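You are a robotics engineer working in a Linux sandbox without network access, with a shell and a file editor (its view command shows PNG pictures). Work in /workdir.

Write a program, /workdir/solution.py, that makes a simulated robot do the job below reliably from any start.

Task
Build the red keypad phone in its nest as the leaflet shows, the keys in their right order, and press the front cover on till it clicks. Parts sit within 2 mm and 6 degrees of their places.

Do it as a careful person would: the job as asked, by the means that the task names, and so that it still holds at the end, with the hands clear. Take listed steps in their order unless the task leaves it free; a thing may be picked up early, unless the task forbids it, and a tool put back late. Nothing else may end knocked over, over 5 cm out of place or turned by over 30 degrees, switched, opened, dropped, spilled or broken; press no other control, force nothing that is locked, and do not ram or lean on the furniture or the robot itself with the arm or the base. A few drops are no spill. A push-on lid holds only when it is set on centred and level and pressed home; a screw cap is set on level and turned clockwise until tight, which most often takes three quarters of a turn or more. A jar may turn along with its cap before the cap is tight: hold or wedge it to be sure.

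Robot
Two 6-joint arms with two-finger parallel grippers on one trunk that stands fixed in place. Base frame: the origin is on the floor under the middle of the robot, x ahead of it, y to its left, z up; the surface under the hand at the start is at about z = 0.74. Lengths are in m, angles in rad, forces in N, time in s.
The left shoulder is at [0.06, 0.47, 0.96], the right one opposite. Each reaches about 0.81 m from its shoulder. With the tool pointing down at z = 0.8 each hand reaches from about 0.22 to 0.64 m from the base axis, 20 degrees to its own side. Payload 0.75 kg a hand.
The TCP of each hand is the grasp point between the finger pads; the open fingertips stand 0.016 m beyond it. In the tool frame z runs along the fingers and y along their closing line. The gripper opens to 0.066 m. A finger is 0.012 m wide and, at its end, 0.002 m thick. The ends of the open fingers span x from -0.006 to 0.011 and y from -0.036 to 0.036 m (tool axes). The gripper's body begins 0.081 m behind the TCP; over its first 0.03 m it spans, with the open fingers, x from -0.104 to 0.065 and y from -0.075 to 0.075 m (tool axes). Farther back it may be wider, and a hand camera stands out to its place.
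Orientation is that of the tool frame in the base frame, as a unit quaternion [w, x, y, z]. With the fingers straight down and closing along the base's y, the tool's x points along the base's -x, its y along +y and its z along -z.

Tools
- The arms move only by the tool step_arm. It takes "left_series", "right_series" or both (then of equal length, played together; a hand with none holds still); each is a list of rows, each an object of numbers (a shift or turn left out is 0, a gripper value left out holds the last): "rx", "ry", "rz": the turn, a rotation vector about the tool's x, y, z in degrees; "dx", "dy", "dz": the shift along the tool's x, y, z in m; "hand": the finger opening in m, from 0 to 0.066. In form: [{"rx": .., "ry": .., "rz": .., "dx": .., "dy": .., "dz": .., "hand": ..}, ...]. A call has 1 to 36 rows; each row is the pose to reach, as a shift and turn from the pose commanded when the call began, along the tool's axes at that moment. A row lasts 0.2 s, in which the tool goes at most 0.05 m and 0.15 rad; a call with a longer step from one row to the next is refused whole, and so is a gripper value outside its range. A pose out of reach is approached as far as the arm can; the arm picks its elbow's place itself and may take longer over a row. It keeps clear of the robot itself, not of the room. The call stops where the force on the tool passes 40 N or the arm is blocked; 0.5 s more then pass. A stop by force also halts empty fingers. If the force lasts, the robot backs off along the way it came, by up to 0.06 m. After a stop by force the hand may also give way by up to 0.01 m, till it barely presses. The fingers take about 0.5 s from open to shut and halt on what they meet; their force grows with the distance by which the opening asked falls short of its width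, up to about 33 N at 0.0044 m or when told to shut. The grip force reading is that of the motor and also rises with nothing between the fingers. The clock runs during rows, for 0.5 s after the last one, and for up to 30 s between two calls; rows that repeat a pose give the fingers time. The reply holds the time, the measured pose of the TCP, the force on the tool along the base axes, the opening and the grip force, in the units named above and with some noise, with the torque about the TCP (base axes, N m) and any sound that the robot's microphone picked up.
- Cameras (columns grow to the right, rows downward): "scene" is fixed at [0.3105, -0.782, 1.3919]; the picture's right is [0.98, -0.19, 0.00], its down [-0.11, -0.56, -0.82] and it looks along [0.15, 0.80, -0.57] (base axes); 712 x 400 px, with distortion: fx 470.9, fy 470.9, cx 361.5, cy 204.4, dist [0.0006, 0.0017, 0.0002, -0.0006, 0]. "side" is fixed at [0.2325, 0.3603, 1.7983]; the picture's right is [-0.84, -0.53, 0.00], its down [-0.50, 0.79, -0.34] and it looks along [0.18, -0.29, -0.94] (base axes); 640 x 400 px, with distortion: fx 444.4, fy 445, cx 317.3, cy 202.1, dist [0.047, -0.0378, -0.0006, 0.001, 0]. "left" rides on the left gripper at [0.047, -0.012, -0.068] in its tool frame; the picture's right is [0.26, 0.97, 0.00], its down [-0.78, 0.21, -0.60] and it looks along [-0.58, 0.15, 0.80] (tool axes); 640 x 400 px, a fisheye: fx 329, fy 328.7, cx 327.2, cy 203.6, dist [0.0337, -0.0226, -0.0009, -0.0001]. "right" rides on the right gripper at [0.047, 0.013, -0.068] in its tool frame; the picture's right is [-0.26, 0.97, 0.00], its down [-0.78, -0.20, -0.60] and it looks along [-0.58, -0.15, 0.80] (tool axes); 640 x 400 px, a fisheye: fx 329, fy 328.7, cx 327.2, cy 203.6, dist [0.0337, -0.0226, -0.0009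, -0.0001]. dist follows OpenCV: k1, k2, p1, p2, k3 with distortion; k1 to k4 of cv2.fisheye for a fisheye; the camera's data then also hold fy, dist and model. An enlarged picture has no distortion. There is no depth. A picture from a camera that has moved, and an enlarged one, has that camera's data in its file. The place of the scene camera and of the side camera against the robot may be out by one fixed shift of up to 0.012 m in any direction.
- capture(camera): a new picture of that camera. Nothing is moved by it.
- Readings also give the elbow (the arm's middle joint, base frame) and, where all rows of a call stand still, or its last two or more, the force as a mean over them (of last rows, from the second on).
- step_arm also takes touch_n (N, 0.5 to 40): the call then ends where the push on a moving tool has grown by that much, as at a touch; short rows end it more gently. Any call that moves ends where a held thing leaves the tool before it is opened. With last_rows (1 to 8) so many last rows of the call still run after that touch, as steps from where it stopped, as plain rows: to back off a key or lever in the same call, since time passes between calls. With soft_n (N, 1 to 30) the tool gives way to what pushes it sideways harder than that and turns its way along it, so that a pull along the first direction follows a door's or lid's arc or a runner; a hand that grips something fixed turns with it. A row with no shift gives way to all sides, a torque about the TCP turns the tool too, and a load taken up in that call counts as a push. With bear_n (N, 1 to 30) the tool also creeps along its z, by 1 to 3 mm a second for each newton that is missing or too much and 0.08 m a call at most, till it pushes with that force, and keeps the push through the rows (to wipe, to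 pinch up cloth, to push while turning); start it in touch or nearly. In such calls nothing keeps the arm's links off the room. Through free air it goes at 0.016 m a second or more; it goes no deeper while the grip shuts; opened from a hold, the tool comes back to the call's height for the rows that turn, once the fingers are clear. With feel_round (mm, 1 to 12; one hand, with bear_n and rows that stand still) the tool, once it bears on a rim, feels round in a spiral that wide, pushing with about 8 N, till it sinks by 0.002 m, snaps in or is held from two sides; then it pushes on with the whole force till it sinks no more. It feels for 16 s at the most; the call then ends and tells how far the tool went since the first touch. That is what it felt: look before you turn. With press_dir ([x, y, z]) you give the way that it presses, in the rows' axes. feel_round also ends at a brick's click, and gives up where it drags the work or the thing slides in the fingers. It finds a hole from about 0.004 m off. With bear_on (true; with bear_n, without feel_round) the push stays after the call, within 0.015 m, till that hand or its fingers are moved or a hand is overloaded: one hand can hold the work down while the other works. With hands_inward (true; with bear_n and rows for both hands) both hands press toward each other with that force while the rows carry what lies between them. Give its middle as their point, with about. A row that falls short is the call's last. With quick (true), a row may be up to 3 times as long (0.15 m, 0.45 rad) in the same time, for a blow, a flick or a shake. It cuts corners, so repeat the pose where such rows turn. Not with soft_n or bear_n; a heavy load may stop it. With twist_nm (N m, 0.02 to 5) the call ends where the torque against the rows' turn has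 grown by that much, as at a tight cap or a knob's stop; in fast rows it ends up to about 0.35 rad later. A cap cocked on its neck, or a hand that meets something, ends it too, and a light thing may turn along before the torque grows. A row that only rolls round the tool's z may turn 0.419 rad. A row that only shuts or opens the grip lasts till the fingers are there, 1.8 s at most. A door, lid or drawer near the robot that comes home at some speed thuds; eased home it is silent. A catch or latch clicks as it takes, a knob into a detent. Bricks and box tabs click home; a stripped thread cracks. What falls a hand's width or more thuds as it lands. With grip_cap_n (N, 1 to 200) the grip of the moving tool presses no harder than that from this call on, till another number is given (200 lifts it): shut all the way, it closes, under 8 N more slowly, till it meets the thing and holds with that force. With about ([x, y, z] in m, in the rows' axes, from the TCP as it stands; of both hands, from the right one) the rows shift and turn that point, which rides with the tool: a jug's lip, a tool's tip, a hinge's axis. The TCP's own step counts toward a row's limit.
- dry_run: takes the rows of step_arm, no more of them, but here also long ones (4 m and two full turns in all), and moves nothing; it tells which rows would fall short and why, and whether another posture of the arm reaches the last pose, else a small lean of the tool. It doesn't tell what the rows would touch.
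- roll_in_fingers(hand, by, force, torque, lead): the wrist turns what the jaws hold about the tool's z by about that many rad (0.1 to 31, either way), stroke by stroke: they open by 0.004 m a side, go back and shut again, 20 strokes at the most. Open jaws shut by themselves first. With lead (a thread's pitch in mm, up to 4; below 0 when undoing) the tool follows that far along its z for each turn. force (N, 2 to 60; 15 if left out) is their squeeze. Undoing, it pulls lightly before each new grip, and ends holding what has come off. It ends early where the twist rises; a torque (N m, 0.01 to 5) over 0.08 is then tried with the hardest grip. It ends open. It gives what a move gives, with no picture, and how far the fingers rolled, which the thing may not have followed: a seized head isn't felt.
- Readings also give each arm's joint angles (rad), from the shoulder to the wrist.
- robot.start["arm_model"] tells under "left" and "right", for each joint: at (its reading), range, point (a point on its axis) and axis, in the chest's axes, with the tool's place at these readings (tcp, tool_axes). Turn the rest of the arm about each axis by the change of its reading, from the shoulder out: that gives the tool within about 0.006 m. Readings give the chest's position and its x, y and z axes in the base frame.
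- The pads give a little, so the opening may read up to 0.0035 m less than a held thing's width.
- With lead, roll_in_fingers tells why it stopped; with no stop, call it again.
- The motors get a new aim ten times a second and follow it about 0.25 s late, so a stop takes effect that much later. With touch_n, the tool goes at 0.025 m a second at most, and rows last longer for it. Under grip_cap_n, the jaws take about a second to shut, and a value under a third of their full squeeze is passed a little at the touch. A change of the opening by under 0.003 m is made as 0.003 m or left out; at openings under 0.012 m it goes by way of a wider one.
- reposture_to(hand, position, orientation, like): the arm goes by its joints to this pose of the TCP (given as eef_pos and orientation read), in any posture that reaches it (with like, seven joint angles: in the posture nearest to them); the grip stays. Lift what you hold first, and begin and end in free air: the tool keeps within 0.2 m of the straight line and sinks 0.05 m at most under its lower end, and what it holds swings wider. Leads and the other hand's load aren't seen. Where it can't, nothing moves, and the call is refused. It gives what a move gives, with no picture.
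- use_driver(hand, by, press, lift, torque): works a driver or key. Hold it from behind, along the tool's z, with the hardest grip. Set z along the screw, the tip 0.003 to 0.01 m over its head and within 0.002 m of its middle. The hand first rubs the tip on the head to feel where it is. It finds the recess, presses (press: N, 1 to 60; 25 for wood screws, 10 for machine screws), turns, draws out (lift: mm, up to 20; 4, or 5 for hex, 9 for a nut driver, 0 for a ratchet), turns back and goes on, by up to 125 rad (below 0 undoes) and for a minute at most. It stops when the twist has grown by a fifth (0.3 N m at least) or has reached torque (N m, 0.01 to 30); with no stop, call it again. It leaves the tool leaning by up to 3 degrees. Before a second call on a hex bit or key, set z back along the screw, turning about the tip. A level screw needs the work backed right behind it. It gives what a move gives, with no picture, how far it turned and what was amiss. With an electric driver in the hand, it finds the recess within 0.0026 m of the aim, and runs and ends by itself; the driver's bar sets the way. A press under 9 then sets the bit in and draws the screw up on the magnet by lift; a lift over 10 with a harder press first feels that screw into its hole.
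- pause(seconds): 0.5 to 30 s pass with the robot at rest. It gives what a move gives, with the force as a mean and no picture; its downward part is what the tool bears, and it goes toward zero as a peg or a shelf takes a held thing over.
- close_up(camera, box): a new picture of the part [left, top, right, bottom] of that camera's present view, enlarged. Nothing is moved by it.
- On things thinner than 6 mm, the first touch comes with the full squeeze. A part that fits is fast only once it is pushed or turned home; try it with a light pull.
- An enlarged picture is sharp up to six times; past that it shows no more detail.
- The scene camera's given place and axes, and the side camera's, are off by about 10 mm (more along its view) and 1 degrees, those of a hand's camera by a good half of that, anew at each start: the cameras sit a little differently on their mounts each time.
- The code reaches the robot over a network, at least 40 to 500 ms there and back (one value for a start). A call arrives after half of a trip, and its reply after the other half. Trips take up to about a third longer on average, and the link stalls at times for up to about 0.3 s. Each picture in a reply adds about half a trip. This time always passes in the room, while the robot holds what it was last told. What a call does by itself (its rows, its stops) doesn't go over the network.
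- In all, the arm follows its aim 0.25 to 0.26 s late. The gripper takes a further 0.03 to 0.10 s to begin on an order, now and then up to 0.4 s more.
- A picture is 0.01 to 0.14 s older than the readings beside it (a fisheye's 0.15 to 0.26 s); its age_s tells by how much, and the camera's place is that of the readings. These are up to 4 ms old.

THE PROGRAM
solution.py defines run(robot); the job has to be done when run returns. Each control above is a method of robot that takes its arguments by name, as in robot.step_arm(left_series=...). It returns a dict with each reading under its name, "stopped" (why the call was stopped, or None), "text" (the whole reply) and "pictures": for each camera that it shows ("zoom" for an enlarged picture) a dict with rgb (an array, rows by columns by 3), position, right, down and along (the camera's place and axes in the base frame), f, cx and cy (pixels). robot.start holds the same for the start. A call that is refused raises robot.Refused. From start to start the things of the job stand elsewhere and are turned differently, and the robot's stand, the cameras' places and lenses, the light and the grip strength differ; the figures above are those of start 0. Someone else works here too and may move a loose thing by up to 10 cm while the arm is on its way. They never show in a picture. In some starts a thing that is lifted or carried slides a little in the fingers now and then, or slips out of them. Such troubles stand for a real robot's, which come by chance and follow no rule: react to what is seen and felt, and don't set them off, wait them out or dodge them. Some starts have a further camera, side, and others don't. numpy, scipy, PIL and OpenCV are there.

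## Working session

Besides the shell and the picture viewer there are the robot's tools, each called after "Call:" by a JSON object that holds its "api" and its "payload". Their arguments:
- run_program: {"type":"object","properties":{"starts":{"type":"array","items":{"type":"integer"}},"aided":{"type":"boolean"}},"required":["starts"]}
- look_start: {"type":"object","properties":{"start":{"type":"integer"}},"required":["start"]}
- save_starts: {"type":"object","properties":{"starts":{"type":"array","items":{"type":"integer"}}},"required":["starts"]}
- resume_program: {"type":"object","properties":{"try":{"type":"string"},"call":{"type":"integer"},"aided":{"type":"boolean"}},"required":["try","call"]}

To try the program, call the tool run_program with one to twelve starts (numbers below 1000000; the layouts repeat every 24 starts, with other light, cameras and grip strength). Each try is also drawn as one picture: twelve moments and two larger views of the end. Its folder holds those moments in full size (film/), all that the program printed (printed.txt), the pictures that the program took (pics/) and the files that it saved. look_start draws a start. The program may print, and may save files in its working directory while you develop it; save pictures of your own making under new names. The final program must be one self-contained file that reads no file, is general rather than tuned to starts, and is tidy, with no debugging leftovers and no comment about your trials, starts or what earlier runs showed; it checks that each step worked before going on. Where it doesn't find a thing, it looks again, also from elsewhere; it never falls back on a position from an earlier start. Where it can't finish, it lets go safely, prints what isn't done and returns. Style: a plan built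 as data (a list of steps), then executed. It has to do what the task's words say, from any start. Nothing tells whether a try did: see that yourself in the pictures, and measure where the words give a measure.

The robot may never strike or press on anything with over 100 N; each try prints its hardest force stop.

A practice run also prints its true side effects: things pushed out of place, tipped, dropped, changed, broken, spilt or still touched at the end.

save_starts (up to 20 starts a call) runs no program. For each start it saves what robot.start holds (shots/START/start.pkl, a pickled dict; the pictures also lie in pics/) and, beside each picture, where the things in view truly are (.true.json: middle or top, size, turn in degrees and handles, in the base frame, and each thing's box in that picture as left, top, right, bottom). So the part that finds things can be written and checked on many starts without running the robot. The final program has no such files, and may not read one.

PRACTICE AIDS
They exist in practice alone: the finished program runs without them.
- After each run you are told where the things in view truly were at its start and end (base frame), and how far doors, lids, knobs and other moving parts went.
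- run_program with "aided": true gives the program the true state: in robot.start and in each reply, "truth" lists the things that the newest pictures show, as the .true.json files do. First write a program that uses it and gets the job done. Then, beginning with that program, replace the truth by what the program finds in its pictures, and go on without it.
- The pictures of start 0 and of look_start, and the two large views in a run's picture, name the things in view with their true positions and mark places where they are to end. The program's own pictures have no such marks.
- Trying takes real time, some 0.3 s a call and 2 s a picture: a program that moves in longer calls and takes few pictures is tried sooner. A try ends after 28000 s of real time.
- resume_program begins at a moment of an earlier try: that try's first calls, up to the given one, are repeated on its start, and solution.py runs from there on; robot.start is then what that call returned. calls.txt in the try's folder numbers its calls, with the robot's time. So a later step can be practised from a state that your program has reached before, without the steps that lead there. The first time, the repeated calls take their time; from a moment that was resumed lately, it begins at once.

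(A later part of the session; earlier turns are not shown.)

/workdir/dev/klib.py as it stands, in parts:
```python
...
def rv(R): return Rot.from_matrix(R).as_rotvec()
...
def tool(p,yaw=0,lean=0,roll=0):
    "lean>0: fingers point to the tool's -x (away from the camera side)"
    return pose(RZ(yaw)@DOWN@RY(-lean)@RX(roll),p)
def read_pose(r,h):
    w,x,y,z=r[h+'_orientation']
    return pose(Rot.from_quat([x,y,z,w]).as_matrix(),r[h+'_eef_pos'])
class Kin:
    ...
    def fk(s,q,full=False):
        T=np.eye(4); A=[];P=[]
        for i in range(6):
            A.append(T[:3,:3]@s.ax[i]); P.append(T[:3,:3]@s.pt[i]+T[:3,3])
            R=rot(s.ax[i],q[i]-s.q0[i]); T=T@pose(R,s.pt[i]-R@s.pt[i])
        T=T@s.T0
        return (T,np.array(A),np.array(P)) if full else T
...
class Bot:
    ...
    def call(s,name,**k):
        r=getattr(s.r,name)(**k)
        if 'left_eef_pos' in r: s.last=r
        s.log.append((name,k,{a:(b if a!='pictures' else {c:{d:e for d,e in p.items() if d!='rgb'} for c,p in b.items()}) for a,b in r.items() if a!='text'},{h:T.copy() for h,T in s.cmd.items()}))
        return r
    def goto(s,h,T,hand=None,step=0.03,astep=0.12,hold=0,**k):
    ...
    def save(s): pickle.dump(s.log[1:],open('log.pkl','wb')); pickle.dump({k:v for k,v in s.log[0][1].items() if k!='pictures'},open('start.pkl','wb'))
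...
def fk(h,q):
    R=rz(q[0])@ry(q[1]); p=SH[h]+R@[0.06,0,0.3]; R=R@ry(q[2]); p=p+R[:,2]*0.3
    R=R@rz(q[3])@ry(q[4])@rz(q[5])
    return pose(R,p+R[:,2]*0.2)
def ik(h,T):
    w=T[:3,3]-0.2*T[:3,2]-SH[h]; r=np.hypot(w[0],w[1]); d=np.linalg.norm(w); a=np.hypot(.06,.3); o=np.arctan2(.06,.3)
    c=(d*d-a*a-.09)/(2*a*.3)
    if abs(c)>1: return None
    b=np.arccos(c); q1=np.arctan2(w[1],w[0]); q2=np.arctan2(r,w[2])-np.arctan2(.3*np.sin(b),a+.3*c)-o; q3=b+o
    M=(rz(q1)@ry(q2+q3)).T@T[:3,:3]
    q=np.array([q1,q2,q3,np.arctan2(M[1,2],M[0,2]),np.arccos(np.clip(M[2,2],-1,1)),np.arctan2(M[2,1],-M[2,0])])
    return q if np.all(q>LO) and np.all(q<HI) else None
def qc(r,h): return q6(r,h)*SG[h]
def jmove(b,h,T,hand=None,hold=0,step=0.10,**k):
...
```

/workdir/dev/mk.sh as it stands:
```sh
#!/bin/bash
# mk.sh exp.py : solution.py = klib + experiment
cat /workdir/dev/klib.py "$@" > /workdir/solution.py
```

Call:
{"api": "run_program", "payload": {"starts": [0], "aided": true}}

```text
start 0: the program ran to its end; ended at 84 s after 57 calls; force stops 0; side effects: none; picture: runs/007_start0/film.png
truly, at the start (base frame, m): red back shell middle [0.371, 0.086, 0.746], turned 10.0 degrees; white battery middle [0.564, 0.243, 0.743], turned -117.0 degrees; ringer speaker middle [0.49, 0.282, 0.753], turned -90.0 degrees; keypad board middle [0.591, 0.426, 0.748], turned -82.0 degrees; small display middle [0.632, -0.037, 0.753], turned -75.0 degrees; earpiece middle [0.49, 0.382, 0.753], turned -90.0 degrees; key frame middle [0.439, -0.035, 0.741], turned -70.0 degrees; call key row middle [0.611, -0.109, 0.752], turned -104.0 degrees; key row one to three middle [0.407, -0.105, 0.743], turned -115.0 degrees; key row four to six middle [0.652, -0.168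, 0.743], turned -87.0 degrees; key row seven to nine middle [0.467, -0.126, 0.754], turned -92.0 degrees; star key row middle [0.493, -0.11, 0.752], turned -86.0 degrees; red front cover middle [0.631, -0.313, 0.744], turned -146.0 degrees
truly, at the end (base frame, m): red back shell middle [0.371, 0.086, 0.746], turned 10.0 degrees; white battery middle [0.564, 0.243, 0.743], turned -117.0 degrees; ringer speaker middle [0.49, 0.282, 0.753], turned -90.0 degrees; keypad board middle [0.591, 0.426, 0.748], turned -82.0 degrees; small display middle [0.632, -0.037, 0.753], turned -75.0 degrees; earpiece middle [0.49, 0.382, 0.753], turned -90.0 degrees; key frame middle [0.439, -0.035, 0.741], turned -70.0 degrees; call key row middle [0.611, -0.109, 0.752], turned -104.0 degrees; key row one to three middle [0.407, -0.105, 0.743], turned -115.0 degrees; key row four to six middle [0.652, -0.168, 0.743], turned -87.0 degrees; key row seven to nine middle [0.467, -0.126, 0.754], turned -92.0 degrees; star key row middle [0.493, -0.11, 0.752], turned -86.0 degrees; red front cover middle [0.631, -0.313, 0.744], turned -146.0 degrees; leaflet middle [0.792, 0.123, 0.873], turned -85.0 degrees
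.225  0.972 -0.901] [-2.6, 3.1, 0.5]
j2 -1 70.1 pos [473.9 105.5 812.5] dq [-0.069  0.186 -0.108  0.024  0.458 -0.1  ] q [-0.789  0.757  1.264  0.225  0.976 -0.901] [-8.6, 8.7, 0.7]
j2 -1 71.0 pos [474.8 104.4 813.7] dq [-0.069  0.186 -0.152  0.024  0.343 -0.1  ] q [-0.789  0.757  1.258  0.225  0.974 -0.901] [-3.5, 3.7, 1.0]
j2 -1 71.9 pos [475.  104.3 813.9] dq [-0.069  0.186  0.148  0.024  0.343 -0.1  ] q [-0.789  0.757  1.258  0.225  0.974 -0.901] [-5.9, 6.2, -0.6]
j2 -1 72.8 pos [476.6 102.5 816.8] dq [-0.069  0.301 -0.125 -0.091  0.515  0.014] q [-0.789  0.759  1.248  0.223  0.977 -0.899] [-5.7, 5.4, 0.3]
j2 -1 73.7 pos [477.6 101.7 817.7] dq [-0.069  0.301 -0.054 -0.091  0.515  0.014] q [-0.789  0.759  1.244  0.223  0.977 -0.899] [-7.3, 7.1, 0.9]
j4 1 74.6 pos [477.8 101.6 817.8] dq [-0.069  0.301 -0.054 -0.091  0.215  0.014] q [-0.789  0.759  1.244  0.223  0.977 -0.899] [0.5, -0.7, 0.3]
j4 1 75.5 pos [477.4 102.3 817.9] dq [-0.069  0.301 -0.054 -0.091  0.259  0.014] q [-0.789  0.759  1.244  0.223  0.983 -0.899] [-6.4, 5.7, -1.1]
j4 1 76.3 pos [477.3 102.6 817.9] dq [-0.069  0.301 -0.111 -0.091  0.016  0.014] q [-0.789  0.759  1.243  0.223  0.984 -0.899] [-3.1, 4.7, 0.0]
j4 1 77.2 pos [477.2 102.7 817.9] dq [-0.069  0.301 -0.111 -0.091 -0.169  0.014] q [-0.789  0.759  1.243  0.223  0.986 -0.899] [1.3, -0.7, 0.7]
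j4 1 78.1 pos [475.9 103.2 817.4] dq [-0.069  0.301 -0.111 -0.262 -0.183  0.129] q [-0.789  0.759  1.243  0.22   0.991 -0.897] [-1.2, 1.8, 0.9]
j4 1 79.0 pos [475.9 103.2 817.4] dq [-0.069  0.301 -0.111 -0.262 -0.483  0.129] q [-0.789  0.759  1.243  0.22   0.991 -0.897] [1.6, -1.3, 0.5]
j4 -1 79.9 pos [475.6 103.6 817.2] dq [-0.069  0.301 -0.111 -0.262  0.046  0.129] q [-0.789  0.759  1.243  0.22   0.995 -0.897] [-2.3, 2.4, -1.3]
j4 -1 80.8 pos [475.5 104.2 817. ] dq [-0.069  0.301 -0.111 -0.262  0.461  0.129] q [-0.789  0.759  1.243  0.22   0.997 -0.897] [-6.3, 6.1, -0.1]
j4 -1 81.7 pos [475.9 103.8 817.2] dq [-0.069  0.301 -0.111 -0.262  0.646  0.129] q [-0.789  0.759  1.243  0.22   0.995 -0.897] [-6.5, 7.3, 0.3]
j4 -1 82.5 pos [476.6 103.1 818.1] dq [-0.069  0.301 -0.341 -0.262  0.946  0.129] q [-0.789  0.759  1.239  0.22   0.995 -0.897] [-7.2, 7.8, 0.8]
j4 -1 83.4 pos [479.4 100.9 819.4] dq [-0.069  0.301 -0.455  0.024  0.444 -0.158] q [-0.789  0.759  1.237  0.225  0.981 -0.902] [-0.7, 0.1, 0.8]
j4 -1 84.3 pos [479.5 100.7 819.4] dq [-0.069  0.301 -0.455  0.024  0.744 -0.158] q [-0.789  0.759  1.237  0.225  0.981 -0.902] [-7.6, 8.0, 1.0]
```

```bash
cd /workdir; cat $(ls -d runs/* | tail -1)/printed.txt
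```

```text
arr 4.6 pos [477.4 103.6 823. ] dq [ 0.16  -0.502  0.29  -0.492  0.916  0.53 ] q [-0.785  0.745  1.25   0.216  0.984 -0.89 ] [-7.5, 8.0, 2.1]
pause 5.8 pos [478.1 102.4 823.1] dq [ 0.16  -0.387  0.061 -0.377  0.916  0.53 ] q [-0.785  0.747  1.246  0.218  0.984 -0.89 ] [-7.1, 7.7, 1.8]
pause 7.0 pos [478.3 102.1 823.2] dq [ 0.16  -0.387  0.061 -0.377  0.859  0.53 ] q [-0.785  0.747  1.246  0.218  0.983 -0.89 ] [-6.3, 6.8, 1.2]
pause 8.7 pos [478.6 102.  823.2] dq [ 0.16  -0.272 -0.054 -0.377  0.859  0.53 ] q [-0.785  0.749  1.244  0.218  0.983 -0.89 ] [-5.2, 5.1, 1.3]
pause 11.3 pos [478.9 101.6 823.3] dq [ 0.16  -0.272 -0.111 -0.377  0.859  0.53 ] q [-0.785  0.749  1.243  0.218  0.983 -0.89 ] [-5.8, 4.8, 2.3]
pause 16.0 pos [478.9 101.  823.3] dq [ 0.045 -0.215 -0.226 -0.377  0.859  0.53 ] q [-0.787  0.75   1.241  0.218  0.983 -0.89 ] [-3.5, 3.6, 1.8]
pause 24.7 pos [479.1 100.7 822.5] dq [ 0.045 -0.101 -0.341 -0.377  0.744  0.415] q [-0.787  0.752  1.239  0.218  0.981 -0.892] [-2.1, 2.3, 1.2]
pause 41.4 pos [478.9 100.6 821.1] dq [ 0.045  0.129 -0.341 -0.377  0.744  0.415] q [-0.787  0.756  1.239  0.218  0.981 -0.892] [-1.2, 0.2, 1.1]
j0 1 42.2 pos [480.9 101.5 821.3] dq [-0.14   0.129 -0.341  0.024  0.515  0.014] q [-0.785  0.756  1.239  0.225  0.977 -0.899] [2.2, -3.2, 0.7]
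j0 1 43.1 pos [482.4 103.4 821.1] dq [-0.154  0.129 -0.341  0.024  0.515  0.014] q [-0.78   0.756  1.239  0.225  0.977 -0.899] [-2.4, 1.8, 1.8]
j0 1 44.1 pos [485.  106.2 821. ] dq [-0.053  0.129 -0.341 -0.148  0.458  0.014] q [-0.773  0.756  1.239  0.222  0.976 -0.899] [-2.2, 2.6, 1.5]
j0 1 45.0 pos [486.8 108.2 821.1] dq [-0.066  0.129 -0.455 -0.148  0.515  0.301] q [-0.768  0.756  1.237  0.222  0.977 -0.894] [-3.5, 3.0, 0.5]
j0 1 45.9 pos [488.3 110.1 821.2] dq [-0.137  0.129 -0.455 -0.148  0.515  0.243] q [-0.764  0.756  1.237  0.222  0.977 -0.895] [-4.8, 5.5, -0.1]
j0 1 46.8 pos [490.1 112.2 821.1] dq [-0.151  0.129 -0.455 -0.148  0.515  0.243] q [-0.759  0.756  1.237  0.222  0.977 -0.895] [-3.4, 3.3, 1.3]
j0 -1 47.7 pos [490.2 112.2 821.1] dq [ 0.149  0.186 -0.455 -0.148  0.515  0.243] q [-0.759  0.757  1.237  0.222  0.977 -0.895] [-5.5, 6.6, 0.6]
j0 -1 48.6 pos [488.8 110.5 820.9] dq [ 0.22   0.186 -0.455 -0.148  0.515  0.129] q [-0.763  0.757  1.237  0.222  0.977 -0.897] [-5.1, 4.9, 0.8]
j0 -1 49.5 pos [487.  108.  821.2] dq [ 0.234  0.186 -0.512 -0.148  0.515  0.129] q [-0.768  0.757  1.236  0.222  0.977 -0.897] [-6.2, 7.0, 0.0]
j0 -1 50.3 pos [485.1 105.6 821.2] dq [ 0.247  0.186 -0.512 -0.148  0.515  0.129] q [-0.773  0.757  1.236  0.222  0.977 -0.897] [-4.2, 5.3, 1.9]
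j0 -1 51.2 pos [483.  103.1 821.1] dq [ 0.146  0.186 -0.512 -0.148  0.515  0.129] q [-0.78   0.757  1.236  0.222  0.977 -0.897] [-0.6, 0.9, 0.4]
j0 -1 52.1 pos [481.1 101.2 821. ] dq [ 0.16   0.186 -0.512 -0.148  0.515  0.014] q [-0.785  0.757  1.236  0.222  0.977 -0.899] [1.5, -2.0, 1.3]
j1 1 53.1 pos [480.3 101.1 821.3] dq [ 0.16   0.486 -0.627 -0.148  0.859  0.129] q [-0.785  0.757  1.234  0.222  0.983 -0.897] [-3.8, 5.2, 0.6]
j1 1 54.0 pos [481.3  99.8 821.2] dq [ 0.16   0.786 -0.627 -0.148  0.458  0.129] q [-0.785  0.757  1.234  0.222  0.976 -0.897] [1.8, -1.4, 0.5]
j1 1 54.9 pos [480.9 100.2 821.2] dq [ 0.16   1.086 -0.627 -0.148  0.63   0.129] q [-0.785  0.757  1.234  0.222  0.979 -0.897] [-4.6, 5.5, -0.6]
j1 1 55.8 pos [481.2  99.7 821.4] dq [ 0.16   1.386 -0.627 -0.148  0.515  0.129] q [-0.785  0.757  1.234  0.222  0.977 -0.897] [4.3, -5.0, -0.9]
j1 1 56.7 pos [480.8  99.9 821.4] dq [ 0.16   1.686 -0.627 -0.262  0.63   0.129] q [-0.785  0.757  1.234  0.22   0.979 -0.897] [0.0, 0.4, -3.2]
j1 1 57.5 pos [480.9  99.8 821.7] dq [ 0.16   1.986 -0.627 -0.262  0.63   0.014] q [-0.785  0.757  1.234  0.22   0.979 -0.899] [2.8, -2.3, -2.7]
j1 -1 58.4 pos [481.5  99.2 821.5] dq [ 0.16   1.686 -0.512 -0.148  0.114 -0.1  ] q [-0.785  0.757  1.236  0.222  0.97  -0.901] [9.1, -8.3, -1.8]
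j1 -1 59.3 pos [481.5  99.3 821.6] dq [ 0.045  1.329 -0.455  0.024  0.114 -0.158] q [-0.787  0.756  1.237  0.225  0.97  -0.902] [0.5, 0.0, -1.4]
j1 -1 60.2 pos [480.6  99.9 821.5] dq [ 0.045  1.029 -0.512 -0.148  0.458  0.243] q [-0.787  0.756  1.236  0.222  0.976 -0.895] [-2.6, 3.2, -1.1]
j1 -1 61.1 pos [480.5  99.9 821.6] dq [ 0.045  0.729 -0.512 -0.148  0.458  0.243] q [-0.787  0.756  1.236  0.222  0.976 -0.895] [-1.2, 0.5, 1.0]
j1 -1 62.1 pos [480.8  99.9 822.5] dq [ 0.045  0.429 -0.742 -0.148  0.744  0.243] q [-0.787  0.756  1.232  0.222  0.981 -0.895] [-4.2, 4.3, 1.2]
j1 -1 63.0 pos [481.   99.7 822.5] dq [ 0.045  0.129 -0.742 -0.148  0.63   0.243] q [-0.787  0.756  1.232  0.222  0.979 -0.895] [-3.5, 2.9, 0.9]
j2 1 63.9 pos [479.8 100.4 819.7] dq [ 0.045  0.186 -0.411 -0.091  0.114  0.129] q [-0.787  0.757  1.243  0.223  0.97  -0.897] [3.7, -3.1, 2.7]
j2 1 64.7 pos [479.3 100.5 818.9] dq [ 0.045  0.186 -0.654 -0.148  0.057  0.014] q [-0.787  0.757  1.244  0.222  0.969 -0.899] [-0.3, 0.6, 1.4]
j2 1 65.6 pos [479.1 101.4 818.7] dq [ 0.045  0.186 -0.954 -0.091  0.228  0.014] q [-0.787  0.757  1.244  0.223  0.972 -0.899] [2.4, -2.8, 2.5]
j2 1 66.5 pos [477.9 103.1 816.3] dq [ 0.045  0.186 -0.853  0.024  0.228 -0.158] q [-0.787  0.757  1.251  0.225  0.972 -0.902] [3.2, -3.3, 2.0]
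j2 1 67.4 pos [476.1 103.8 815.1] dq [-0.069  0.186 -0.809  0.253  0.228 -0.272] q [-0.789  0.757  1.257  0.229  0.972 -0.904] [0.6, -0.9, 1.0]
j2 1 68.4 pos [474.5 105.4 812.4] dq [-0.069  0.186 -0.651  0.253  0.228 -0.272] q [-0.789  0.757  1.265  0.229  0.972 -0.904] [3.6, -2.9, 2.2]
j2 -1 69.3 pos [473.5 105.6 812. ] dq [-0.069  0.186 -0.351  0.024  0.228 -0.1  ] q [-0.789  0.757  1.265  0.225  0.972 -0.901] [-2.6, 3.1, 0.5]
j2 -1 70.1 pos [473.9 105.5 812.5] dq [-0.069  0.186 -0.108  0.024  0.458 -0.1  ] q [-0.789  0.757  1.264  0.225  0.976 -0.901] [-8.6, 8.7, 0.7]
j2 -1 71.0 pos [474.8 104.4 813.7] dq [-0.069  0.186 -0.152  0.024  0.343 -0.1  ] q [-0.789  0.757  1.258  0.225  0.974 -0.901] [-3.5, 3.7, 1.0]
j2 -1 71.9 pos [475.  104.3 813.9] dq [-0.069  0.186  0.148  0.024  0.343 -0.1  ] q [-0.789  0.757  1.258  0.225  0.974 -0.901] [-5.9, 6.2, -0.6]
j2 -1 72.8 pos [476.6 102.5 816.8] dq [-0.069  0.301 -0.125 -0.091  0.515  0.014] q [-0.789  0.759  1.248  0.223  0.977 -0.899] [-5.7, 5.4, 0.3]
j2 -1 73.7 pos [477.6 101.7 817.7] dq [-0.069  0.301 -0.054 -0.091  0.515  0.014] q [-0.789  0.759  1.244  0.223  0.977 -0.899] [-7.3, 7.1, 0.9]
j4 1 74.6 pos [477.8 101.6 817.8] dq [-0.069  0.301 -0.054 -0.091  0.215  0.014] q [-0.789  0.759  1.244  0.223  0.977 -0.899] [0.5, -0.7, 0.3]
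j4 1 75.5 pos [477.4 102.3 817.9] dq [-0.069  0.301 -0.054 -0.091  0.259  0.014] q [-0.789  0.759  1.244  0.223  0.983 -0.899] [-6.4, 5.7, -1.1]
j4 1 76.3 pos [477.3 102.6 817.9] dq [-0.069  0.301 -0.111 -0.091  0.016  0.014] q [-0.789  0.759  1.243  0.223  0.984 -0.899] [-3.1, 4.7, 0.0]
j4 1 77.2 pos [477.2 102.7 817.9] dq [-0.069  0.301 -0.111 -0.091 -0.169  0.014] q [-0.789  0.759  1.243  0.223  0.986 -0.899] [1.3, -0.7, 0.7]
j4 1 78.1 pos [475.9 103.2 817.4] dq [-0.069  0.301 -0.111 -0.262 -0.183  0.129] q [-0.789  0.759  1.243  0.22   0.991 -0.897] [-1.2, 1.8, 0.9]
j4 1 79.0 pos [475.9 103.2 817.4] dq [-0.069  0.301 -0.111 -0.262 -0.483  0.129] q [-0.789  0.759  1.243  0.22   0.991 -0.897] [1.6, -1.3, 0.5]
j4 -1 79.9 pos [475.6 103.6 817.2] dq [-0.069  0.301 -0.111 -0.262  0.046  0.129] q [-0.789  0.759  1.243  0.22   0.995 -0.897] [-2.3, 2.4, -1.3]
j4 -1 80.8 pos [475.5 104.2 817. ] dq [-0.069  0.301 -0.111 -0.262  0.461  0.129] q [-0.789  0.759  1.243  0.22   0.997 -0.897] [-6.3, 6.1, -0.1]
j4 -1 81.7 pos [475.9 103.8 817.2] dq [-0.069  0.301 -0.111 -0.262  0.646  0.129] q [-0.789  0.759  1.243  0.22   0.995 -0.897] [-6.5, 7.3, 0.3]
j4 -1 82.5 pos [476.6 103.1 818.1] dq [-0.069  0.301 -0.341 -0.262  0.946  0.129] q [-0.789  0.759  1.239  0.22   0.995 -0.897] [-7.2, 7.8, 0.8]
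j4 -1 83.4 pos [479.4 100.9 819.4] dq [-0.069  0.301 -0.455  0.024  0.444 -0.158] q [-0.789  0.759  1.237  0.225  0.981 -0.902] [-0.7, 0.1, 0.8]
j4 -1 84.3 pos [479.5 100.7 819.4] dq [-0.069  0.301 -0.455  0.024  0.744 -0.158] q [-0.789  0.759  1.237  0.225  0.981 -0.902] [-7.6, 8.0, 1.0]
```

```bash
cd /workdir; cat >> dev/klib.py <<'E'
def jac(h,q):
    T=fk(h,q); J=np.zeros((6,6))
    for i in range(6):
        d=np.zeros(6); d[i]=1e-6; U=fk(h,q+d); J[:3,i]=(U[:3,3]-T[:3,3])/1e-6; J[3:,i]=rv(U[:3,:3]@T[:3,:3].T)/1e-6
    return J
E
python3 - <<'E'
import sys; sys.path.insert(0,'dev')
from klib import *
np.set_printoptions(precision=2,suppress=True,linewidth=160,floatmode='fixed',sign=' ')
L=pickle.load(open('runs/007_start0/log.pkl','rb'))
h='left'
for n,k,r,cmd in L[1:]:
    q=qc(r,h); w=np.r_[r[h+'_force'],r[h+'_torque']]
    print(np.degrees(q-ik(h,cmd[h])),jac(h,q).T@w,(read_pose(r,h)-fk(h,q))[:3,3]*1e3)
E
```

```text
[ 0.16 -0.50  0.29 -0.49  0.92  0.53] [ 0.62  0.53  3.02 -0.06  2.28  0.00] [-0.34  0.55  0.47]
[ 0.16 -0.39  0.06 -0.38  0.92  0.53] [ 0.63  0.64  2.96 -0.05  2.21  0.02] [-0.60 -0.16  0.38]
[ 0.16 -0.39  0.06 -0.38  0.86  0.53] [ 0.57  0.77  2.73 -0.09  1.95 -0.02] [-0.52 -0.30  0.45]
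[ 0.16 -0.27 -0.05 -0.38  0.86  0.53] [ 0.27  0.48  2.10 -0.10  1.59 -0.01] [-0.47 -0.15  0.95]
[ 0.16 -0.27 -0.11 -0.38  0.86  0.53] [-0.08 -0.13  1.78 -0.20  1.50 -0.02] [-0.39 -0.32  0.74]
[ 0.05 -0.22 -0.23 -0.38  0.86  0.53] [ 0.24 -0.23  1.12 -0.03  1.02 -0.01] [-0.01  0.26  0.68]
[ 0.05 -0.10 -0.34 -0.38  0.74  0.42] [ 0.19 -0.18  0.67  0.02  0.63  0.01] [-0.30  0.53  0.31]
[ 0.05  0.13 -0.34 -0.38  0.74  0.42] [-0.35 -0.43  0.02 -0.10  0.19 -0.00] [-0.11  0.03  1.14]
[-0.14  0.13 -0.34  0.02  0.51  0.01] [-0.45 -0.69 -1.19 -0.10 -0.55 -0.05] [-0.21 -0.01  0.99]
[-0.15  0.13 -0.34  0.02  0.51  0.01] [-0.05 -0.50  0.47 -0.12  0.61 -0.06] [-0.55 -0.22  0.79]
[-0.05  0.13 -0.34 -0.15  0.46  0.01] [ 0.31 -0.31  0.66  0.08  0.68  0.02] [-0.25  0.08  0.76]
[-0.07  0.13 -0.46 -0.15  0.51  0.30] [ 0.04  0.30  1.24 -0.10  0.82 -0.03] [-0.60  0.24  0.27]
[-0.14  0.13 -0.46 -0.15  0.51  0.24] [ 0.59  0.91  2.18 -0.02  1.28  0.00] [-0.54  0.42  0.37]
[-0.15  0.13 -0.46 -0.15  0.51  0.24] [ 0.17 -0.16  1.00 -0.02  0.79  0.01] [-0.54  0.38  0.27]
[ 0.15  0.19 -0.46 -0.15  0.51  0.24] [ 0.83  0.67  2.33  0.05  1.49  0.00] [-0.34  0.28  0.83]
[ 0.22  0.19 -0.46 -0.15  0.51  0.13] [ 0.30  0.46  1.91 -0.06  1.29 -0.04] [-0.30  0.30  0.63]
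[ 0.23  0.19 -0.51 -0.15  0.51  0.13] [ 0.68  1.10  2.75 -0.03  1.63  0.02] [-0.52  0.16  0.62]
[ 0.25  0.19 -0.51 -0.15  0.51  0.13] [ 0.78 -0.10  1.56  0.09  1.31 -0.04] [-0.61 -0.11  0.62]
[ 0.15  0.19 -0.51 -0.15  0.51  0.13] [ 0.14 -0.05  0.23 -0.02  0.21  0.01] [-0.15  0.36  0.52]
[ 0.16  0.19 -0.51 -0.15  0.51  0.01] [-0.23 -0.94 -1.06 -0.05 -0.40 -0.04] [-0.21  0.58  0.42]
[ 0.16  0.49 -0.63 -0.15  0.86  0.13] [ 0.85  0.60  1.87  0.09  1.32 -0.04] [-0.73 -0.01  0.29]
[ 0.16  0.79 -0.63 -0.15  0.46  0.13] [ 0.12 -0.42 -0.70  0.07 -0.28 -0.01] [-0.57 -0.22 -0.03]
[ 0.16  1.09 -0.63 -0.15  0.63  0.13] [ 0.60  1.18  2.29  0.02  1.29 -0.00] [-0.61 -0.29  0.06]
[ 0.16  1.39 -0.63 -0.15  0.51  0.13] [-0.48 -0.21 -1.60  0.05 -1.06  0.01] [-0.55 -0.48  0.20]
[ 0.16  1.69 -0.63 -0.26  0.63  0.13] [ 0.07  1.65  0.90 -0.02 -0.03  0.07] [-0.46 -0.38  0.33]
[ 0.16  1.99 -0.63 -0.26  0.63  0.01] [ 0.08  1.02 -0.29 -0.01 -0.60 -0.01] [-0.36 -0.48  0.63]
[ 0.16  1.69 -0.51 -0.15  0.11 -0.10] [-0.11 -0.51 -3.13  0.17 -2.14  0.01] [-0.65 -0.33  0.69]
[ 0.05  1.33 -0.46  0.02  0.11 -0.16] [ 0.16  0.53  0.12  0.02 -0.22 -0.01] [-0.16  0.18  0.44]
[ 0.05  1.03 -0.51 -0.15  0.46  0.24] [ 0.32  1.02  1.47 -0.01  0.67  0.03] [-0.19  0.37  0.33]
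[ 0.05  0.73 -0.51 -0.15  0.46  0.24] [-0.18 -0.15  0.32 -0.05  0.45  0.00] [-0.29  0.37  0.43]
[ 0.05  0.43 -0.74 -0.15  0.74  0.24] [ 0.24  0.18  1.54 -0.05  1.16  0.01] [-0.27  0.48  0.25]
[ 0.05  0.13 -0.74 -0.15  0.63  0.24] [-0.07  0.19  1.22 -0.15  0.91 -0.00] [-0.31  0.60  0.18]
[ 0.05  0.19 -0.41 -0.09  0.11  0.13] [ 0.06 -2.00 -2.18  0.20 -0.84  0.04] [-0.17  0.04  1.03]
[ 0.05  0.19 -0.65 -0.15  0.06  0.01] [ 0.06 -0.79 -0.33  0.14 -0.02  0.07] [-0.44  0.17  0.54]
[ 0.05  0.19 -0.95 -0.09  0.23  0.01] [-0.28 -1.78 -1.81  0.05 -0.68  0.01] [-0.40  0.50  0.40]
[ 0.05  0.19 -0.85  0.02  0.23 -0.16] [-0.17 -1.67 -1.98  0.08 -0.86 -0.02] [-0.27  0.41  0.08]
[-0.07  0.19 -0.81  0.25  0.23 -0.27] [-0.17 -0.93 -0.87 -0.05 -0.47 -0.04] [-0.48  0.16  0.57]
[-0.07  0.19 -0.65  0.25  0.23 -0.27] [ 0.17 -1.69 -1.96  0.26 -0.74 -0.01] [-0.26 -0.07  0.29]
[-0.07  0.19 -0.35  0.02  0.23 -0.10] [ 0.35  0.34  1.18 -0.02  0.81 -0.01] [-0.75  0.54  0.03]
[-0.07  0.19 -0.11  0.02  0.46 -0.10] [ 0.44  1.25  3.59 -0.19  2.21 -0.01] [-0.10  0.04  0.33]
[-0.07  0.19 -0.15  0.02  0.34 -0.10] [ 0.28  0.29  1.44 -0.04  1.08 -0.00] [-0.81  0.63 -0.33]
[-0.07  0.19  0.15  0.02  0.34 -0.10] [ 0.40  1.55  2.91 -0.11  1.66  0.01] [-0.61  0.53 -0.13]
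[-0.07  0.30 -0.12 -0.09  0.51  0.01] [ 0.10  0.95  2.41 -0.10  1.51  0.05] [-0.46  0.54  0.99]
[-0.07  0.30 -0.05 -0.09  0.51  0.01] [ 0.25  0.89  2.91 -0.09  1.91  0.02] [-0.36  0.65  0.66]
[-0.07  0.30 -0.05 -0.09  0.21  0.01] [-0.06 -0.05 -0.13  0.01  0.06  0.00] [-0.16  0.55  0.76]
[-0.07  0.30 -0.05 -0.09  0.26  0.01] [ 0.01  1.64  2.88 -0.26  1.51 -0.03] [ 0.16  0.31  1.04]
[-0.07  0.30 -0.11 -0.09  0.02  0.01] [ 0.79  0.60  1.58  0.08  0.92 -0.01] [-0.04  0.68  0.76]
[-0.07  0.30 -0.11 -0.09 -0.17  0.01] [ 0.14 -0.67 -0.74  0.13 -0.37  0.03] [ 0.10  0.47  0.82]
[-0.07  0.30 -0.11 -0.26 -0.18  0.13] [ 0.27 -0.36  0.24  0.11  0.23  0.01] [-0.21  0.50  0.56]
[-0.07  0.30 -0.11 -0.26 -0.48  0.13] [ 0.05 -0.73 -0.97  0.10 -0.57 -0.03] [-0.21  0.50  0.56]
[-0.07  0.30 -0.11 -0.26  0.05  0.13] [ 0.15  1.00  1.26 -0.10  0.50 -0.04] [-0.02  0.27  0.46]
[-0.07  0.30 -0.11 -0.26  0.46  0.13] [ 0.23  1.11  2.63 -0.18  1.52 -0.04] [ 0.12  0.56  0.32]
[-0.07  0.30 -0.11 -0.26  0.65  0.13] [ 0.67  1.35  3.15 -0.05  2.05  0.00] [ 0.28  0.47  0.46]
[-0.07  0.30 -0.34 -0.26  0.95  0.13] [ 0.62  1.18  3.25 -0.05  2.20  0.01] [ 0.08  0.68  0.15]
[-0.07  0.30 -0.46  0.02  0.44 -0.16] [-0.16 -0.19  0.11 -0.08  0.26 -0.03] [ 0.10  0.60  0.27]
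[-0.07  0.30 -0.46  0.02  0.74 -0.16] [ 0.54  0.95  3.15 -0.13  2.09 -0.02] [ 0.20  0.40  0.27]
```

```bash
cd /workdir; cat > dev/e3.py <<'E'
def run(robot):
    b=Bot(robot); h='left'
    jmove(b,'right',tool([0.35,-0.3,0.95],0,0))
    T=tool([0.48,0.1,0.82],0,15)
    jmove(b,h,T)
    for n in (1,1,1,1,1,1,5,5,5,20,20,20):
        b.call('step_arm',left_series=[dict(dx=0.0)]*n)
    for ax in (0,1,2):
        for d in [1]*10+[-1]*14:
            T=T.copy(); T[ax,3]+=d*0.0005; b.goto(h,T)
    b.save()
E
dev/mk.sh dev/e3.py
cat > dev/an1.py <<'E'
import sys,glob; sys.path.insert(0,'/workdir/dev')
from klib import *
np.set_printoptions(precision=2,suppress=True,linewidth=160,floatmode='fixed',sign=' ')
L=pickle.load(open(sorted(glob.glob('/workdir/runs/*'))[-1]+'/log.pkl','rb'))
h='left'; p0=None
for n,k,r,cmd in L[1:]:
    if 'time' not in r: continue
    T=read_pose(r,h); q=ik(h,T); w=np.r_[r[h+'_force'],r[h+'_torque']]
    if p0 is None: p0=cmd[h][:3,3].copy()
    print(len(k.get(h+'_series',[])),np.round((cmd[h][:3,3]-p0)*1e3,1).tolist(),np.round((T[:3,3]-p0)*1e3,1).tolist(),np.round(np.degrees(q-ik(h,cmd[h]))[:5],1).tolist(),np.round((jac(h,q).T@w)[[0,1,2,4]],1).tolist())
E
```

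```text
(no output)
```

Call:
{"api": "run_program", "payload": {"starts": [0], "aided": true}}

```text
start 0: the program ran to its end; ended at 93 s after 86 calls; force stops 0; side effects: none; picture: runs/008_start0/film.png
truly, at the start (base frame, m): red back shell middle [0.371, 0.086, 0.746], turned 10.0 degrees; white battery middle [0.564, 0.243, 0.743], turned -117.0 degrees; ringer speaker middle [0.49, 0.282, 0.753], turned -90.0 degrees; keypad board middle [0.591, 0.426, 0.748], turned -82.0 degrees; small display middle [0.632, -0.037, 0.753], turned -75.0 degrees; earpiece middle [0.49, 0.382, 0.753], turned -90.0 degrees; key frame middle [0.439, -0.035, 0.741], turned -70.0 degrees; call key row middle [0.611, -0.109, 0.752], turned -104.0 degrees; key row one to three middle [0.407, -0.105, 0.743], turned -115.0 degrees; key row four to six middle [0.652, -0.168, 0.743], turned -87.0 degrees; key row seven to nine middle [0.467, -0.126, 0.754], turned -92.0 degrees; star key row middle [0.493, -0.11, 0.752], turned -86.0 degrees; red front cover middle [0.631, -0.313, 0.744], turned -146.0 degrees
truly, at the end (base frame, m): red back shell middle [0.371, 0.086, 0.746], turned 10.0 degrees; white battery middle [0.564, 0.243, 0.743], turned -117.0 degrees; ringer speaker middle [0.49, 0.282, 0.753], turned -90.0 degrees; keypad board middle [0.591, 0.426, 0.748], turned -82.0 degrees; small display middle [0.632, -0.037, 0.753], turned -75.0 degrees; earpiece middle [0.49, 0.382, 0.753], turned -90.0 degrees; key frame middle [0.439, -0.035, 0.741], turned -70.0 degrees; call key row middle [0.611, -0.109, 0.752], turned -104.0 degrees; key row one to three middle [0.407, -0.105, 0.743], turned -115.0 degrees; key row four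 to six middle [0.652, -0.168, 0.743], turned -87.0 degrees; key row seven to nine middle [0.467, -0.126, 0.754], turned -92.0 degrees; star key row middle [0.493, -0.11, 0.752], turned -86.0 degrees; red front cover middle [0.631, -0.313, 0.744], turned -146.0 degrees; leaflet middle [0.792, 0.123, 0.873], turned -85.0 degrees
```

```bash
cd /workdir; python3 dev/an1.py | tr -d ',[' | sed 's/]/ |/g'
```

```text
8 0.0 0.0 0.0 | -2.8 3.9 2.8 | 0.2 -0.7 0.7 -0.5 0.7 | 0.7 0.6 3.1 2.3 |
1 0.0 0.0 0.0 | -1.6 2.4 2.6 | 0.1 -0.4 0.1 -0.4 0.9 | 0.7 0.8 3.2 2.3 |
1 0.0 0.0 0.0 | -1.4 2.1 2.7 | 0.1 -0.4 0.0 -0.3 0.9 | 0.6 1.0 3.1 2.1 |
1 0.0 0.0 0.0 | -1.3 1.9 2.8 | 0.1 -0.3 -0.0 -0.3 0.9 | 0.8 0.7 2.8 1.9 |
1 0.0 0.0 0.0 | -1.1 1.9 2.8 | 0.1 -0.4 0.0 -0.4 0.8 | 0.7 0.9 2.8 1.9 |
1 0.0 0.0 0.0 | -1.0 1.7 2.9 | 0.1 -0.3 -0.1 -0.4 0.8 | 0.7 0.5 2.3 1.7 |
1 0.0 0.0 0.0 | -0.9 1.6 2.9 | 0.1 -0.4 0.1 -0.4 0.6 | 0.7 0.4 2.0 1.5 |
5 0.0 0.0 0.0 | -0.8 1.4 2.9 | 0.1 -0.4 0.0 -0.4 0.6 | -0.1 -0.1 1.3 1.1 |
5 0.0 0.0 0.0 | -0.8 1.2 2.7 | 0.1 -0.3 -0.0 -0.4 0.6 | 0.1 -0.1 1.2 1.0 |
5 0.0 0.0 0.0 | -0.8 1.0 2.6 | 0.1 -0.3 -0.1 -0.4 0.7 | -0.4 0.0 1.3 1.0 |
20 0.0 0.0 0.0 | -0.7 0.8 2.3 | 0.1 -0.2 -0.2 -0.4 0.7 | -0.6 -0.4 0.7 0.7 |
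20 0.0 0.0 0.0 | -0.7 0.7 2.0 | 0.1 -0.2 -0.2 -0.4 0.6 | 0.6 -0.3 0.6 0.7 |
20 0.0 0.0 0.0 | -0.7 0.6 1.6 | 0.1 -0.1 -0.2 -0.4 0.6 | 0.1 0.0 0.7 0.5 |
1 0.5 -0.0 0.0 | -0.7 0.6 1.6 | 0.0 -0.2 -0.0 -0.4 0.5 | 0.5 1.0 2.6 1.6 |
1 1.0 -0.0 0.0 | -0.3 0.2 2.1 | -0.0 -0.2 -0.0 -0.3 0.5 | 0.2 0.6 3.0 2.0 |
1 1.5 -0.0 0.0 | -0.3 -0.0 2.5 | -0.1 -0.3 0.0 -0.2 0.6 | 0.5 1.2 3.3 2.0 |
1 2.0 -0.0 0.0 | 0.7 -0.6 1.9 | -0.1 -0.1 -0.2 -0.2 0.6 | 0.5 1.6 3.8 2.3 |
1 2.5 -0.0 0.0 | 0.9 -0.7 2.0 | -0.1 -0.1 -0.2 -0.2 0.6 | 0.5 1.0 3.3 2.1 |
1 3.0 -0.0 0.0 | 1.1 -0.8 2.1 | -0.2 -0.2 -0.1 -0.2 0.6 | 0.3 1.2 3.2 2.0 |
1 3.5 -0.0 0.0 | 2.1 -0.3 1.0 | -0.1 -0.1 -0.1 -0.2 0.4 | 0.3 1.6 4.0 2.4 |
1 4.0 -0.0 0.0 | 3.3 -0.8 1.6 | -0.1 -0.0 -0.3 -0.1 0.5 | 0.4 1.4 3.9 2.4 |
1 4.5 -0.0 0.0 | 3.5 -0.9 1.7 | -0.1 -0.1 -0.3 -0.1 0.5 | 0.5 0.8 3.1 2.0 |
1 5.0 -0.0 0.0 | 3.7 -1.0 1.8 | -0.2 -0.1 -0.2 -0.1 0.5 | 0.4 0.7 3.0 2.0 |
1 4.5 -0.0 0.0 | 4.2 -0.6 2.0 | -0.0 -0.0 -0.4 -0.2 0.6 | 0.0 0.7 3.2 2.1 |
1 4.0 -0.0 0.0 | 4.3 -0.7 2.0 | -0.0 0.1 -0.6 -0.2 0.7 | -0.2 0.8 2.8 1.8 |
1 3.5 -0.0 0.0 | 4.4 -0.7 2.0 | 0.0 0.2 -0.8 -0.2 0.8 | 0.0 -0.5 -0.1 0.2 |
1 3.0 -0.0 0.0 | 4.4 -0.6 1.9 | 0.1 0.2 -0.9 -0.2 0.8 | 0.6 -0.5 0.6 0.6 |
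1 2.5 -0.0 0.0 | 4.4 -0.6 1.7 | 0.1 0.3 -1.0 -0.2 0.8 | -0.1 -1.1 -1.1 -0.4 |
1 2.0 -0.0 0.0 | 4.2 -0.5 1.5 | 0.2 0.4 -1.0 -0.2 0.8 | 0.0 -0.8 -0.6 -0.1 |
1 1.5 -0.0 0.0 | 3.5 0.2 0.3 | 0.2 0.5 -1.1 -0.4 1.0 | 0.1 -1.0 -1.9 -1.0 |
1 1.0 -0.0 0.0 | 3.3 0.2 0.1 | 0.2 0.6 -1.2 -0.4 1.0 | -0.0 -1.3 -1.5 -0.6 |
1 0.5 -0.0 0.0 | 2.1 0.2 -1.1 | 0.2 0.6 -1.0 -0.4 0.9 | -0.6 -1.8 -2.5 -1.2 |
1 0.0 -0.0 0.0 | 1.8 0.1 -1.4 | 0.2 0.7 -1.1 -0.4 0.9 | 0.1 -2.0 -2.6 -1.1 |
1 -0.5 -0.0 0.0 | 1.5 -0.3 -1.7 | 0.2 0.8 -1.2 -0.4 0.9 | 0.3 -1.5 -2.2 -1.0 |
1 -1.0 -0.0 0.0 | -0.1 1.6 -4.3 | 0.2 0.8 -0.9 -0.3 0.8 | 0.0 -1.2 -2.7 -1.5 |
1 -1.5 -0.0 0.0 | -0.8 1.8 -5.8 | 0.2 0.9 -0.6 -0.2 0.5 | -0.6 -0.9 -2.4 -1.4 |
1 -2.0 -0.0 0.0 | -1.7 2.0 -7.4 | 0.2 1.0 -0.4 -0.1 0.3 | 0.1 -0.9 -2.7 -1.7 |
1 -2.0 0.5 0.0 | -1.8 2.1 -7.4 | 0.2 1.0 -0.5 -0.1 0.3 | -1.0 -0.7 -2.2 -1.4 |
1 -2.0 1.0 0.0 | -2.0 2.2 -7.5 | 0.1 1.0 -0.5 -0.1 0.3 | -0.5 -0.6 -2.5 -1.6 |
1 -2.0 1.5 0.0 | -2.1 2.2 -7.6 | 0.1 1.1 -0.6 -0.1 0.4 | -0.0 -0.9 -2.2 -1.4 |
1 -2.0 2.0 0.0 | -2.5 2.3 -8.0 | -0.0 1.2 -0.7 -0.0 0.5 | -0.6 -0.7 -2.6 -1.7 |
1 -2.0 2.5 0.0 | -3.4 3.2 -9.8 | -0.1 1.3 -0.5 0.0 0.3 | -0.4 -0.8 -2.9 -1.9 |
1 -2.0 3.0 0.0 | -5.0 4.6 -12.0 | -0.1 1.3 -0.1 -0.1 0.2 | -0.1 -0.6 -3.1 -2.0 |
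1 -2.0 3.5 0.0 | -5.1 4.7 -12.0 | -0.1 1.3 -0.2 -0.1 0.2 | -0.3 -0.4 -2.2 -1.4 |
1 -2.0 4.0 0.0 | -5.0 4.8 -11.8 | -0.2 1.4 -0.3 -0.1 0.3 | -0.6 0.3 -1.0 -0.9 |
1 -2.0 4.5 0.0 | -4.2 5.1 -11.9 | -0.1 1.5 -0.5 0.0 0.3 | -0.3 -0.4 -2.2 -1.4 |
1 -2.0 5.0 0.0 | -4.2 5.2 -11.9 | -0.2 1.5 -0.6 0.0 0.3 | 0.0 -0.1 -2.0 -1.4 |
1 -2.0 4.5 0.0 | -4.2 5.3 -11.8 | -0.1 1.4 -0.4 0.0 0.3 | -0.4 -0.2 -1.9 -1.3 |
1 -2.0 4.0 0.0 | -4.2 5.4 -11.8 | -0.1 1.4 -0.3 0.0 0.2 | 0.0 0.5 -0.8 -0.8 |
1 -2.0 3.5 0.0 | -4.2 5.4 -11.7 | -0.0 1.3 -0.1 0.0 0.1 | 0.2 0.5 -0.7 -0.7 |
1 -2.0 3.0 0.0 | -4.2 5.3 -11.5 | 0.0 1.2 0.1 -0.0 -0.0 | 0.0 0.4 -0.8 -0.7 |
1 -2.0 2.5 0.0 | -4.2 5.3 -11.4 | 0.1 1.1 0.2 -0.0 -0.1 | 0.5 0.8 0.2 -0.1 |
1 -2.0 2.0 0.0 | -4.4 5.3 -10.9 | 0.1 1.0 0.3 0.0 0.0 | 0.1 2.1 2.7 1.2 |
1 -2.0 1.5 0.0 | -4.6 4.4 -10.6 | 0.0 0.9 0.3 -0.0 -0.0 | 0.2 2.0 2.0 0.7 |
1 -2.0 1.0 0.0 | -3.9 3.5 -9.6 | 0.1 0.9 0.2 -0.0 -0.1 | 0.9 1.9 2.9 1.5 |
1 -2.0 0.5 0.0 | -3.7 3.3 -9.3 | 0.1 0.8 0.3 -0.1 -0.2 | -0.0 0.9 1.4 0.7 |
1 -2.0 -0.0 0.0 | -3.8 3.3 -9.1 | 0.2 0.7 0.5 -0.1 -0.2 | 0.9 1.7 2.8 1.4 |
1 -2.0 -0.5 0.0 | -3.5 3.1 -8.6 | 0.2 0.6 0.4 -0.2 -0.2 | 0.7 1.6 2.3 1.1 |
1 -2.0 -1.0 0.0 | -3.7 2.6 -8.3 | 0.2 0.6 0.5 -0.2 -0.2 | 0.2 0.8 1.0 0.4 |
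1 -2.0 -1.5 0.0 | -4.1 2.3 -8.2 | 0.2 0.5 0.6 -0.1 -0.2 | 0.2 1.2 1.6 0.7 |
1 -2.0 -2.0 0.0 | -3.9 2.1 -7.8 | 0.2 0.4 0.7 -0.2 -0.2 | 0.8 1.7 2.7 1.4 |
1 -2.0 -2.0 0.5 | -4.1 1.7 -7.5 | 0.2 0.5 0.6 -0.2 -0.2 | 0.6 0.8 1.0 0.4 |
1 -2.0 -2.0 1.0 | -4.1 1.7 -6.8 | 0.1 0.5 0.5 -0.1 -0.0 | 0.3 1.4 2.7 1.4 |
1 -2.0 -2.0 1.5 | -4.1 1.6 -6.6 | 0.1 0.6 0.5 -0.1 -0.0 | 0.9 1.6 2.7 1.4 |
1 -2.0 -2.0 2.0 | -4.2 1.8 -6.3 | 0.1 0.6 0.5 0.0 0.0 | 0.4 1.8 2.7 1.3 |
1 -2.0 -2.0 2.5 | -4.2 1.8 -6.0 | 0.1 0.6 0.6 -0.1 -0.1 | 0.4 0.9 2.0 1.1 |
1 -2.0 -2.0 3.0 | -4.1 1.6 -5.7 | 0.1 0.6 0.5 -0.1 -0.1 | 0.3 1.7 2.3 1.0 |
1 -2.0 -2.0 3.5 | -4.1 1.3 -5.3 | 0.0 0.7 0.4 0.2 -0.1 | 0.6 0.9 1.8 1.0 |
1 -2.0 -2.0 4.0 | -3.7 0.9 -4.6 | 0.1 0.8 0.2 -0.1 0.0 | 0.1 1.8 2.9 1.4 |
1 -2.0 -2.0 4.5 | -3.6 0.8 -4.2 | 0.1 0.8 0.2 -0.1 0.0 | 0.1 1.7 2.6 1.3 |
1 -2.0 -2.0 5.0 | -3.5 0.7 -3.7 | 0.1 0.8 0.1 -0.1 0.1 | 0.7 1.3 1.5 0.6 |
1 -2.0 -2.0 4.5 | -3.4 0.6 -3.5 | 0.1 0.8 0.0 -0.1 0.2 | 0.3 1.0 1.5 0.7 |
1 -2.0 -2.0 4.0 | -3.4 0.5 -3.3 | 0.1 0.7 0.1 0.0 0.2 | 0.3 -0.1 -0.5 -0.3 |
1 -2.0 -2.0 3.5 | -3.4 0.5 -3.3 | 0.1 0.6 0.2 -0.1 0.1 | 0.2 0.1 -0.3 -0.2 |
1 -2.0 -2.0 3.0 | -3.4 0.4 -3.2 | 0.1 0.6 0.1 -0.1 0.2 | -0.3 -0.0 -0.2 -0.1 |
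1 -2.0 -2.0 2.5 | -3.3 0.2 -3.2 | 0.1 0.6 0.0 -0.1 0.3 | -0.4 0.2 0.3 0.3 |
1 -2.0 -2.0 2.0 | -3.1 0.1 -3.0 | 0.1 0.5 -0.1 -0.1 0.4 | 0.3 0.1 0.2 0.2 |
1 -2.0 -2.0 1.5 | -2.7 -0.3 -2.9 | 0.1 0.4 0.0 -0.2 0.1 | 0.3 -0.8 -1.4 -0.6 |
1 -2.0 -2.0 1.0 | -2.8 -0.3 -3.0 | 0.1 0.4 0.0 -0.2 0.2 | -0.2 -0.9 -1.4 -0.7 |
1 -2.0 -2.0 0.5 | -2.8 -0.3 -3.1 | 0.1 0.3 -0.0 -0.2 0.2 | 0.2 -0.4 -0.6 -0.2 |
1 -2.0 -2.0 0.0 | -2.8 -0.4 -3.1 | 0.1 0.3 -0.0 -0.2 0.3 | 0.2 -0.3 -0.4 -0.0 |
1 -2.0 -2.0 -0.5 | -3.0 -0.3 -3.1 | 0.1 0.2 0.0 -0.2 0.3 | 0.4 0.2 1.0 0.8 |
1 -2.0 -2.0 -1.0 | -2.9 -0.4 -3.0 | 0.1 0.2 0.0 -0.1 0.3 | -0.2 0.6 1.3 0.9 |
1 -2.0 -2.0 -1.5 | -2.8 -0.6 -3.0 | 0.1 0.2 -0.1 -0.1 0.4 | -0.1 -0.1 0.4 0.5 |
1 -2.0 -2.0 -2.0 | -2.6 -0.8 -3.0 | 0.1 0.2 -0.2 -0.1 0.5 | 0.4 -0.1 0.5 0.6 |
```

```bash
cd /workdir; python3 -c "import matplotlib" ; cat > dev/plot.py <<'E'
import numpy as np,cv2
COL=[(0,0,220),(0,150,0),(220,0,0),(0,160,220),(180,0,180),(120,120,0),(0,0,0)]
def plot(panels,path='/workdir/dev/v.png',W=1200,H=190):
    out=[]
    for title,series in panels:
        im=np.full((H,W,3),255,np.uint8)
        S=[(np.arange(len(s)),np.asarray(s,float)) if not isinstance(s,tuple) else (np.asarray(s[0],float),np.asarray(s[1],float)) for s in series]
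        x0=min(s[0].min() for s in S);x1=max(s[0].max() for s in S);y0=min(np.nanmin(s[1]) for s in S);y1=max(np.nanmax(s[1]) for s in S)+1e-9
        X=lambda x:(60+(x-x0)/(x1-x0+1e-9)*(W-70));Y=lambda y:(H-10-(y-y0)/(y1-y0)*(H-20))
        for y in np.linspace(y0,y1,5):
            cv2.line(im,(60,int(Y(y))),(W,int(Y(y))),(225,225,225)); cv2.putText(im,'%.2f'%y,(2,int(Y(y))+4),0,0.4,(0,0,0))
        if y0<0<y1: cv2.line(im,(60,int(Y(0))),(W,int(Y(0))),(150,150,150))
        for (x,y),c,s in zip(S,COL,series):
            p=np.c_[X(x),Y(y)].astype(np.int32)
            if not isinstance(s,tuple): cv2.polylines(im,[p],False,c,1,cv2.LINE_AA)
            for a in p: cv2.circle(im,tuple(map(int,a)),2,c,-1)
        cv2.putText(im,title+'  x %.2f..%.2f'%(x0,x1),(70,14),0,0.45,(0,0,0)); out.append(im)
    cv2.imwrite(path,np.vstack(out))
E
cat > dev/an2.py <<'E'
import sys,glob; sys.path.insert(0,'/workdir/dev')
from klib import *; from plot import plot
L=pickle.load(open(sorted(glob.glob('/workdir/runs/*'))[-1]+'/log.pkl','rb'))
h='left'; L=[l for l in L[1:] if 'time' in l[2]]
C=np.degrees([ik(h,l[3][h]) for l in L]); Q=np.degrees([qc(l[2],h) for l in L]); Q2=np.degrees([ik(h,read_pose(l[2],h)) for l in L])
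F=np.array([l[2][h+'_force'] for l in L])
plot([('q%d cmd red, read green, ik(eef) blue'%j,[C[:,j],Q[:,j],Q2[:,j]]) for j in range(5)]+[('F',list(F.T))],H=170)
E
python3 dev/an2.py
```

```text
Traceback (most recent call last):
  File "<string>", line 1, in <module>
    import matplotlib
ModuleNotFoundError: No module named 'matplotlib'
```

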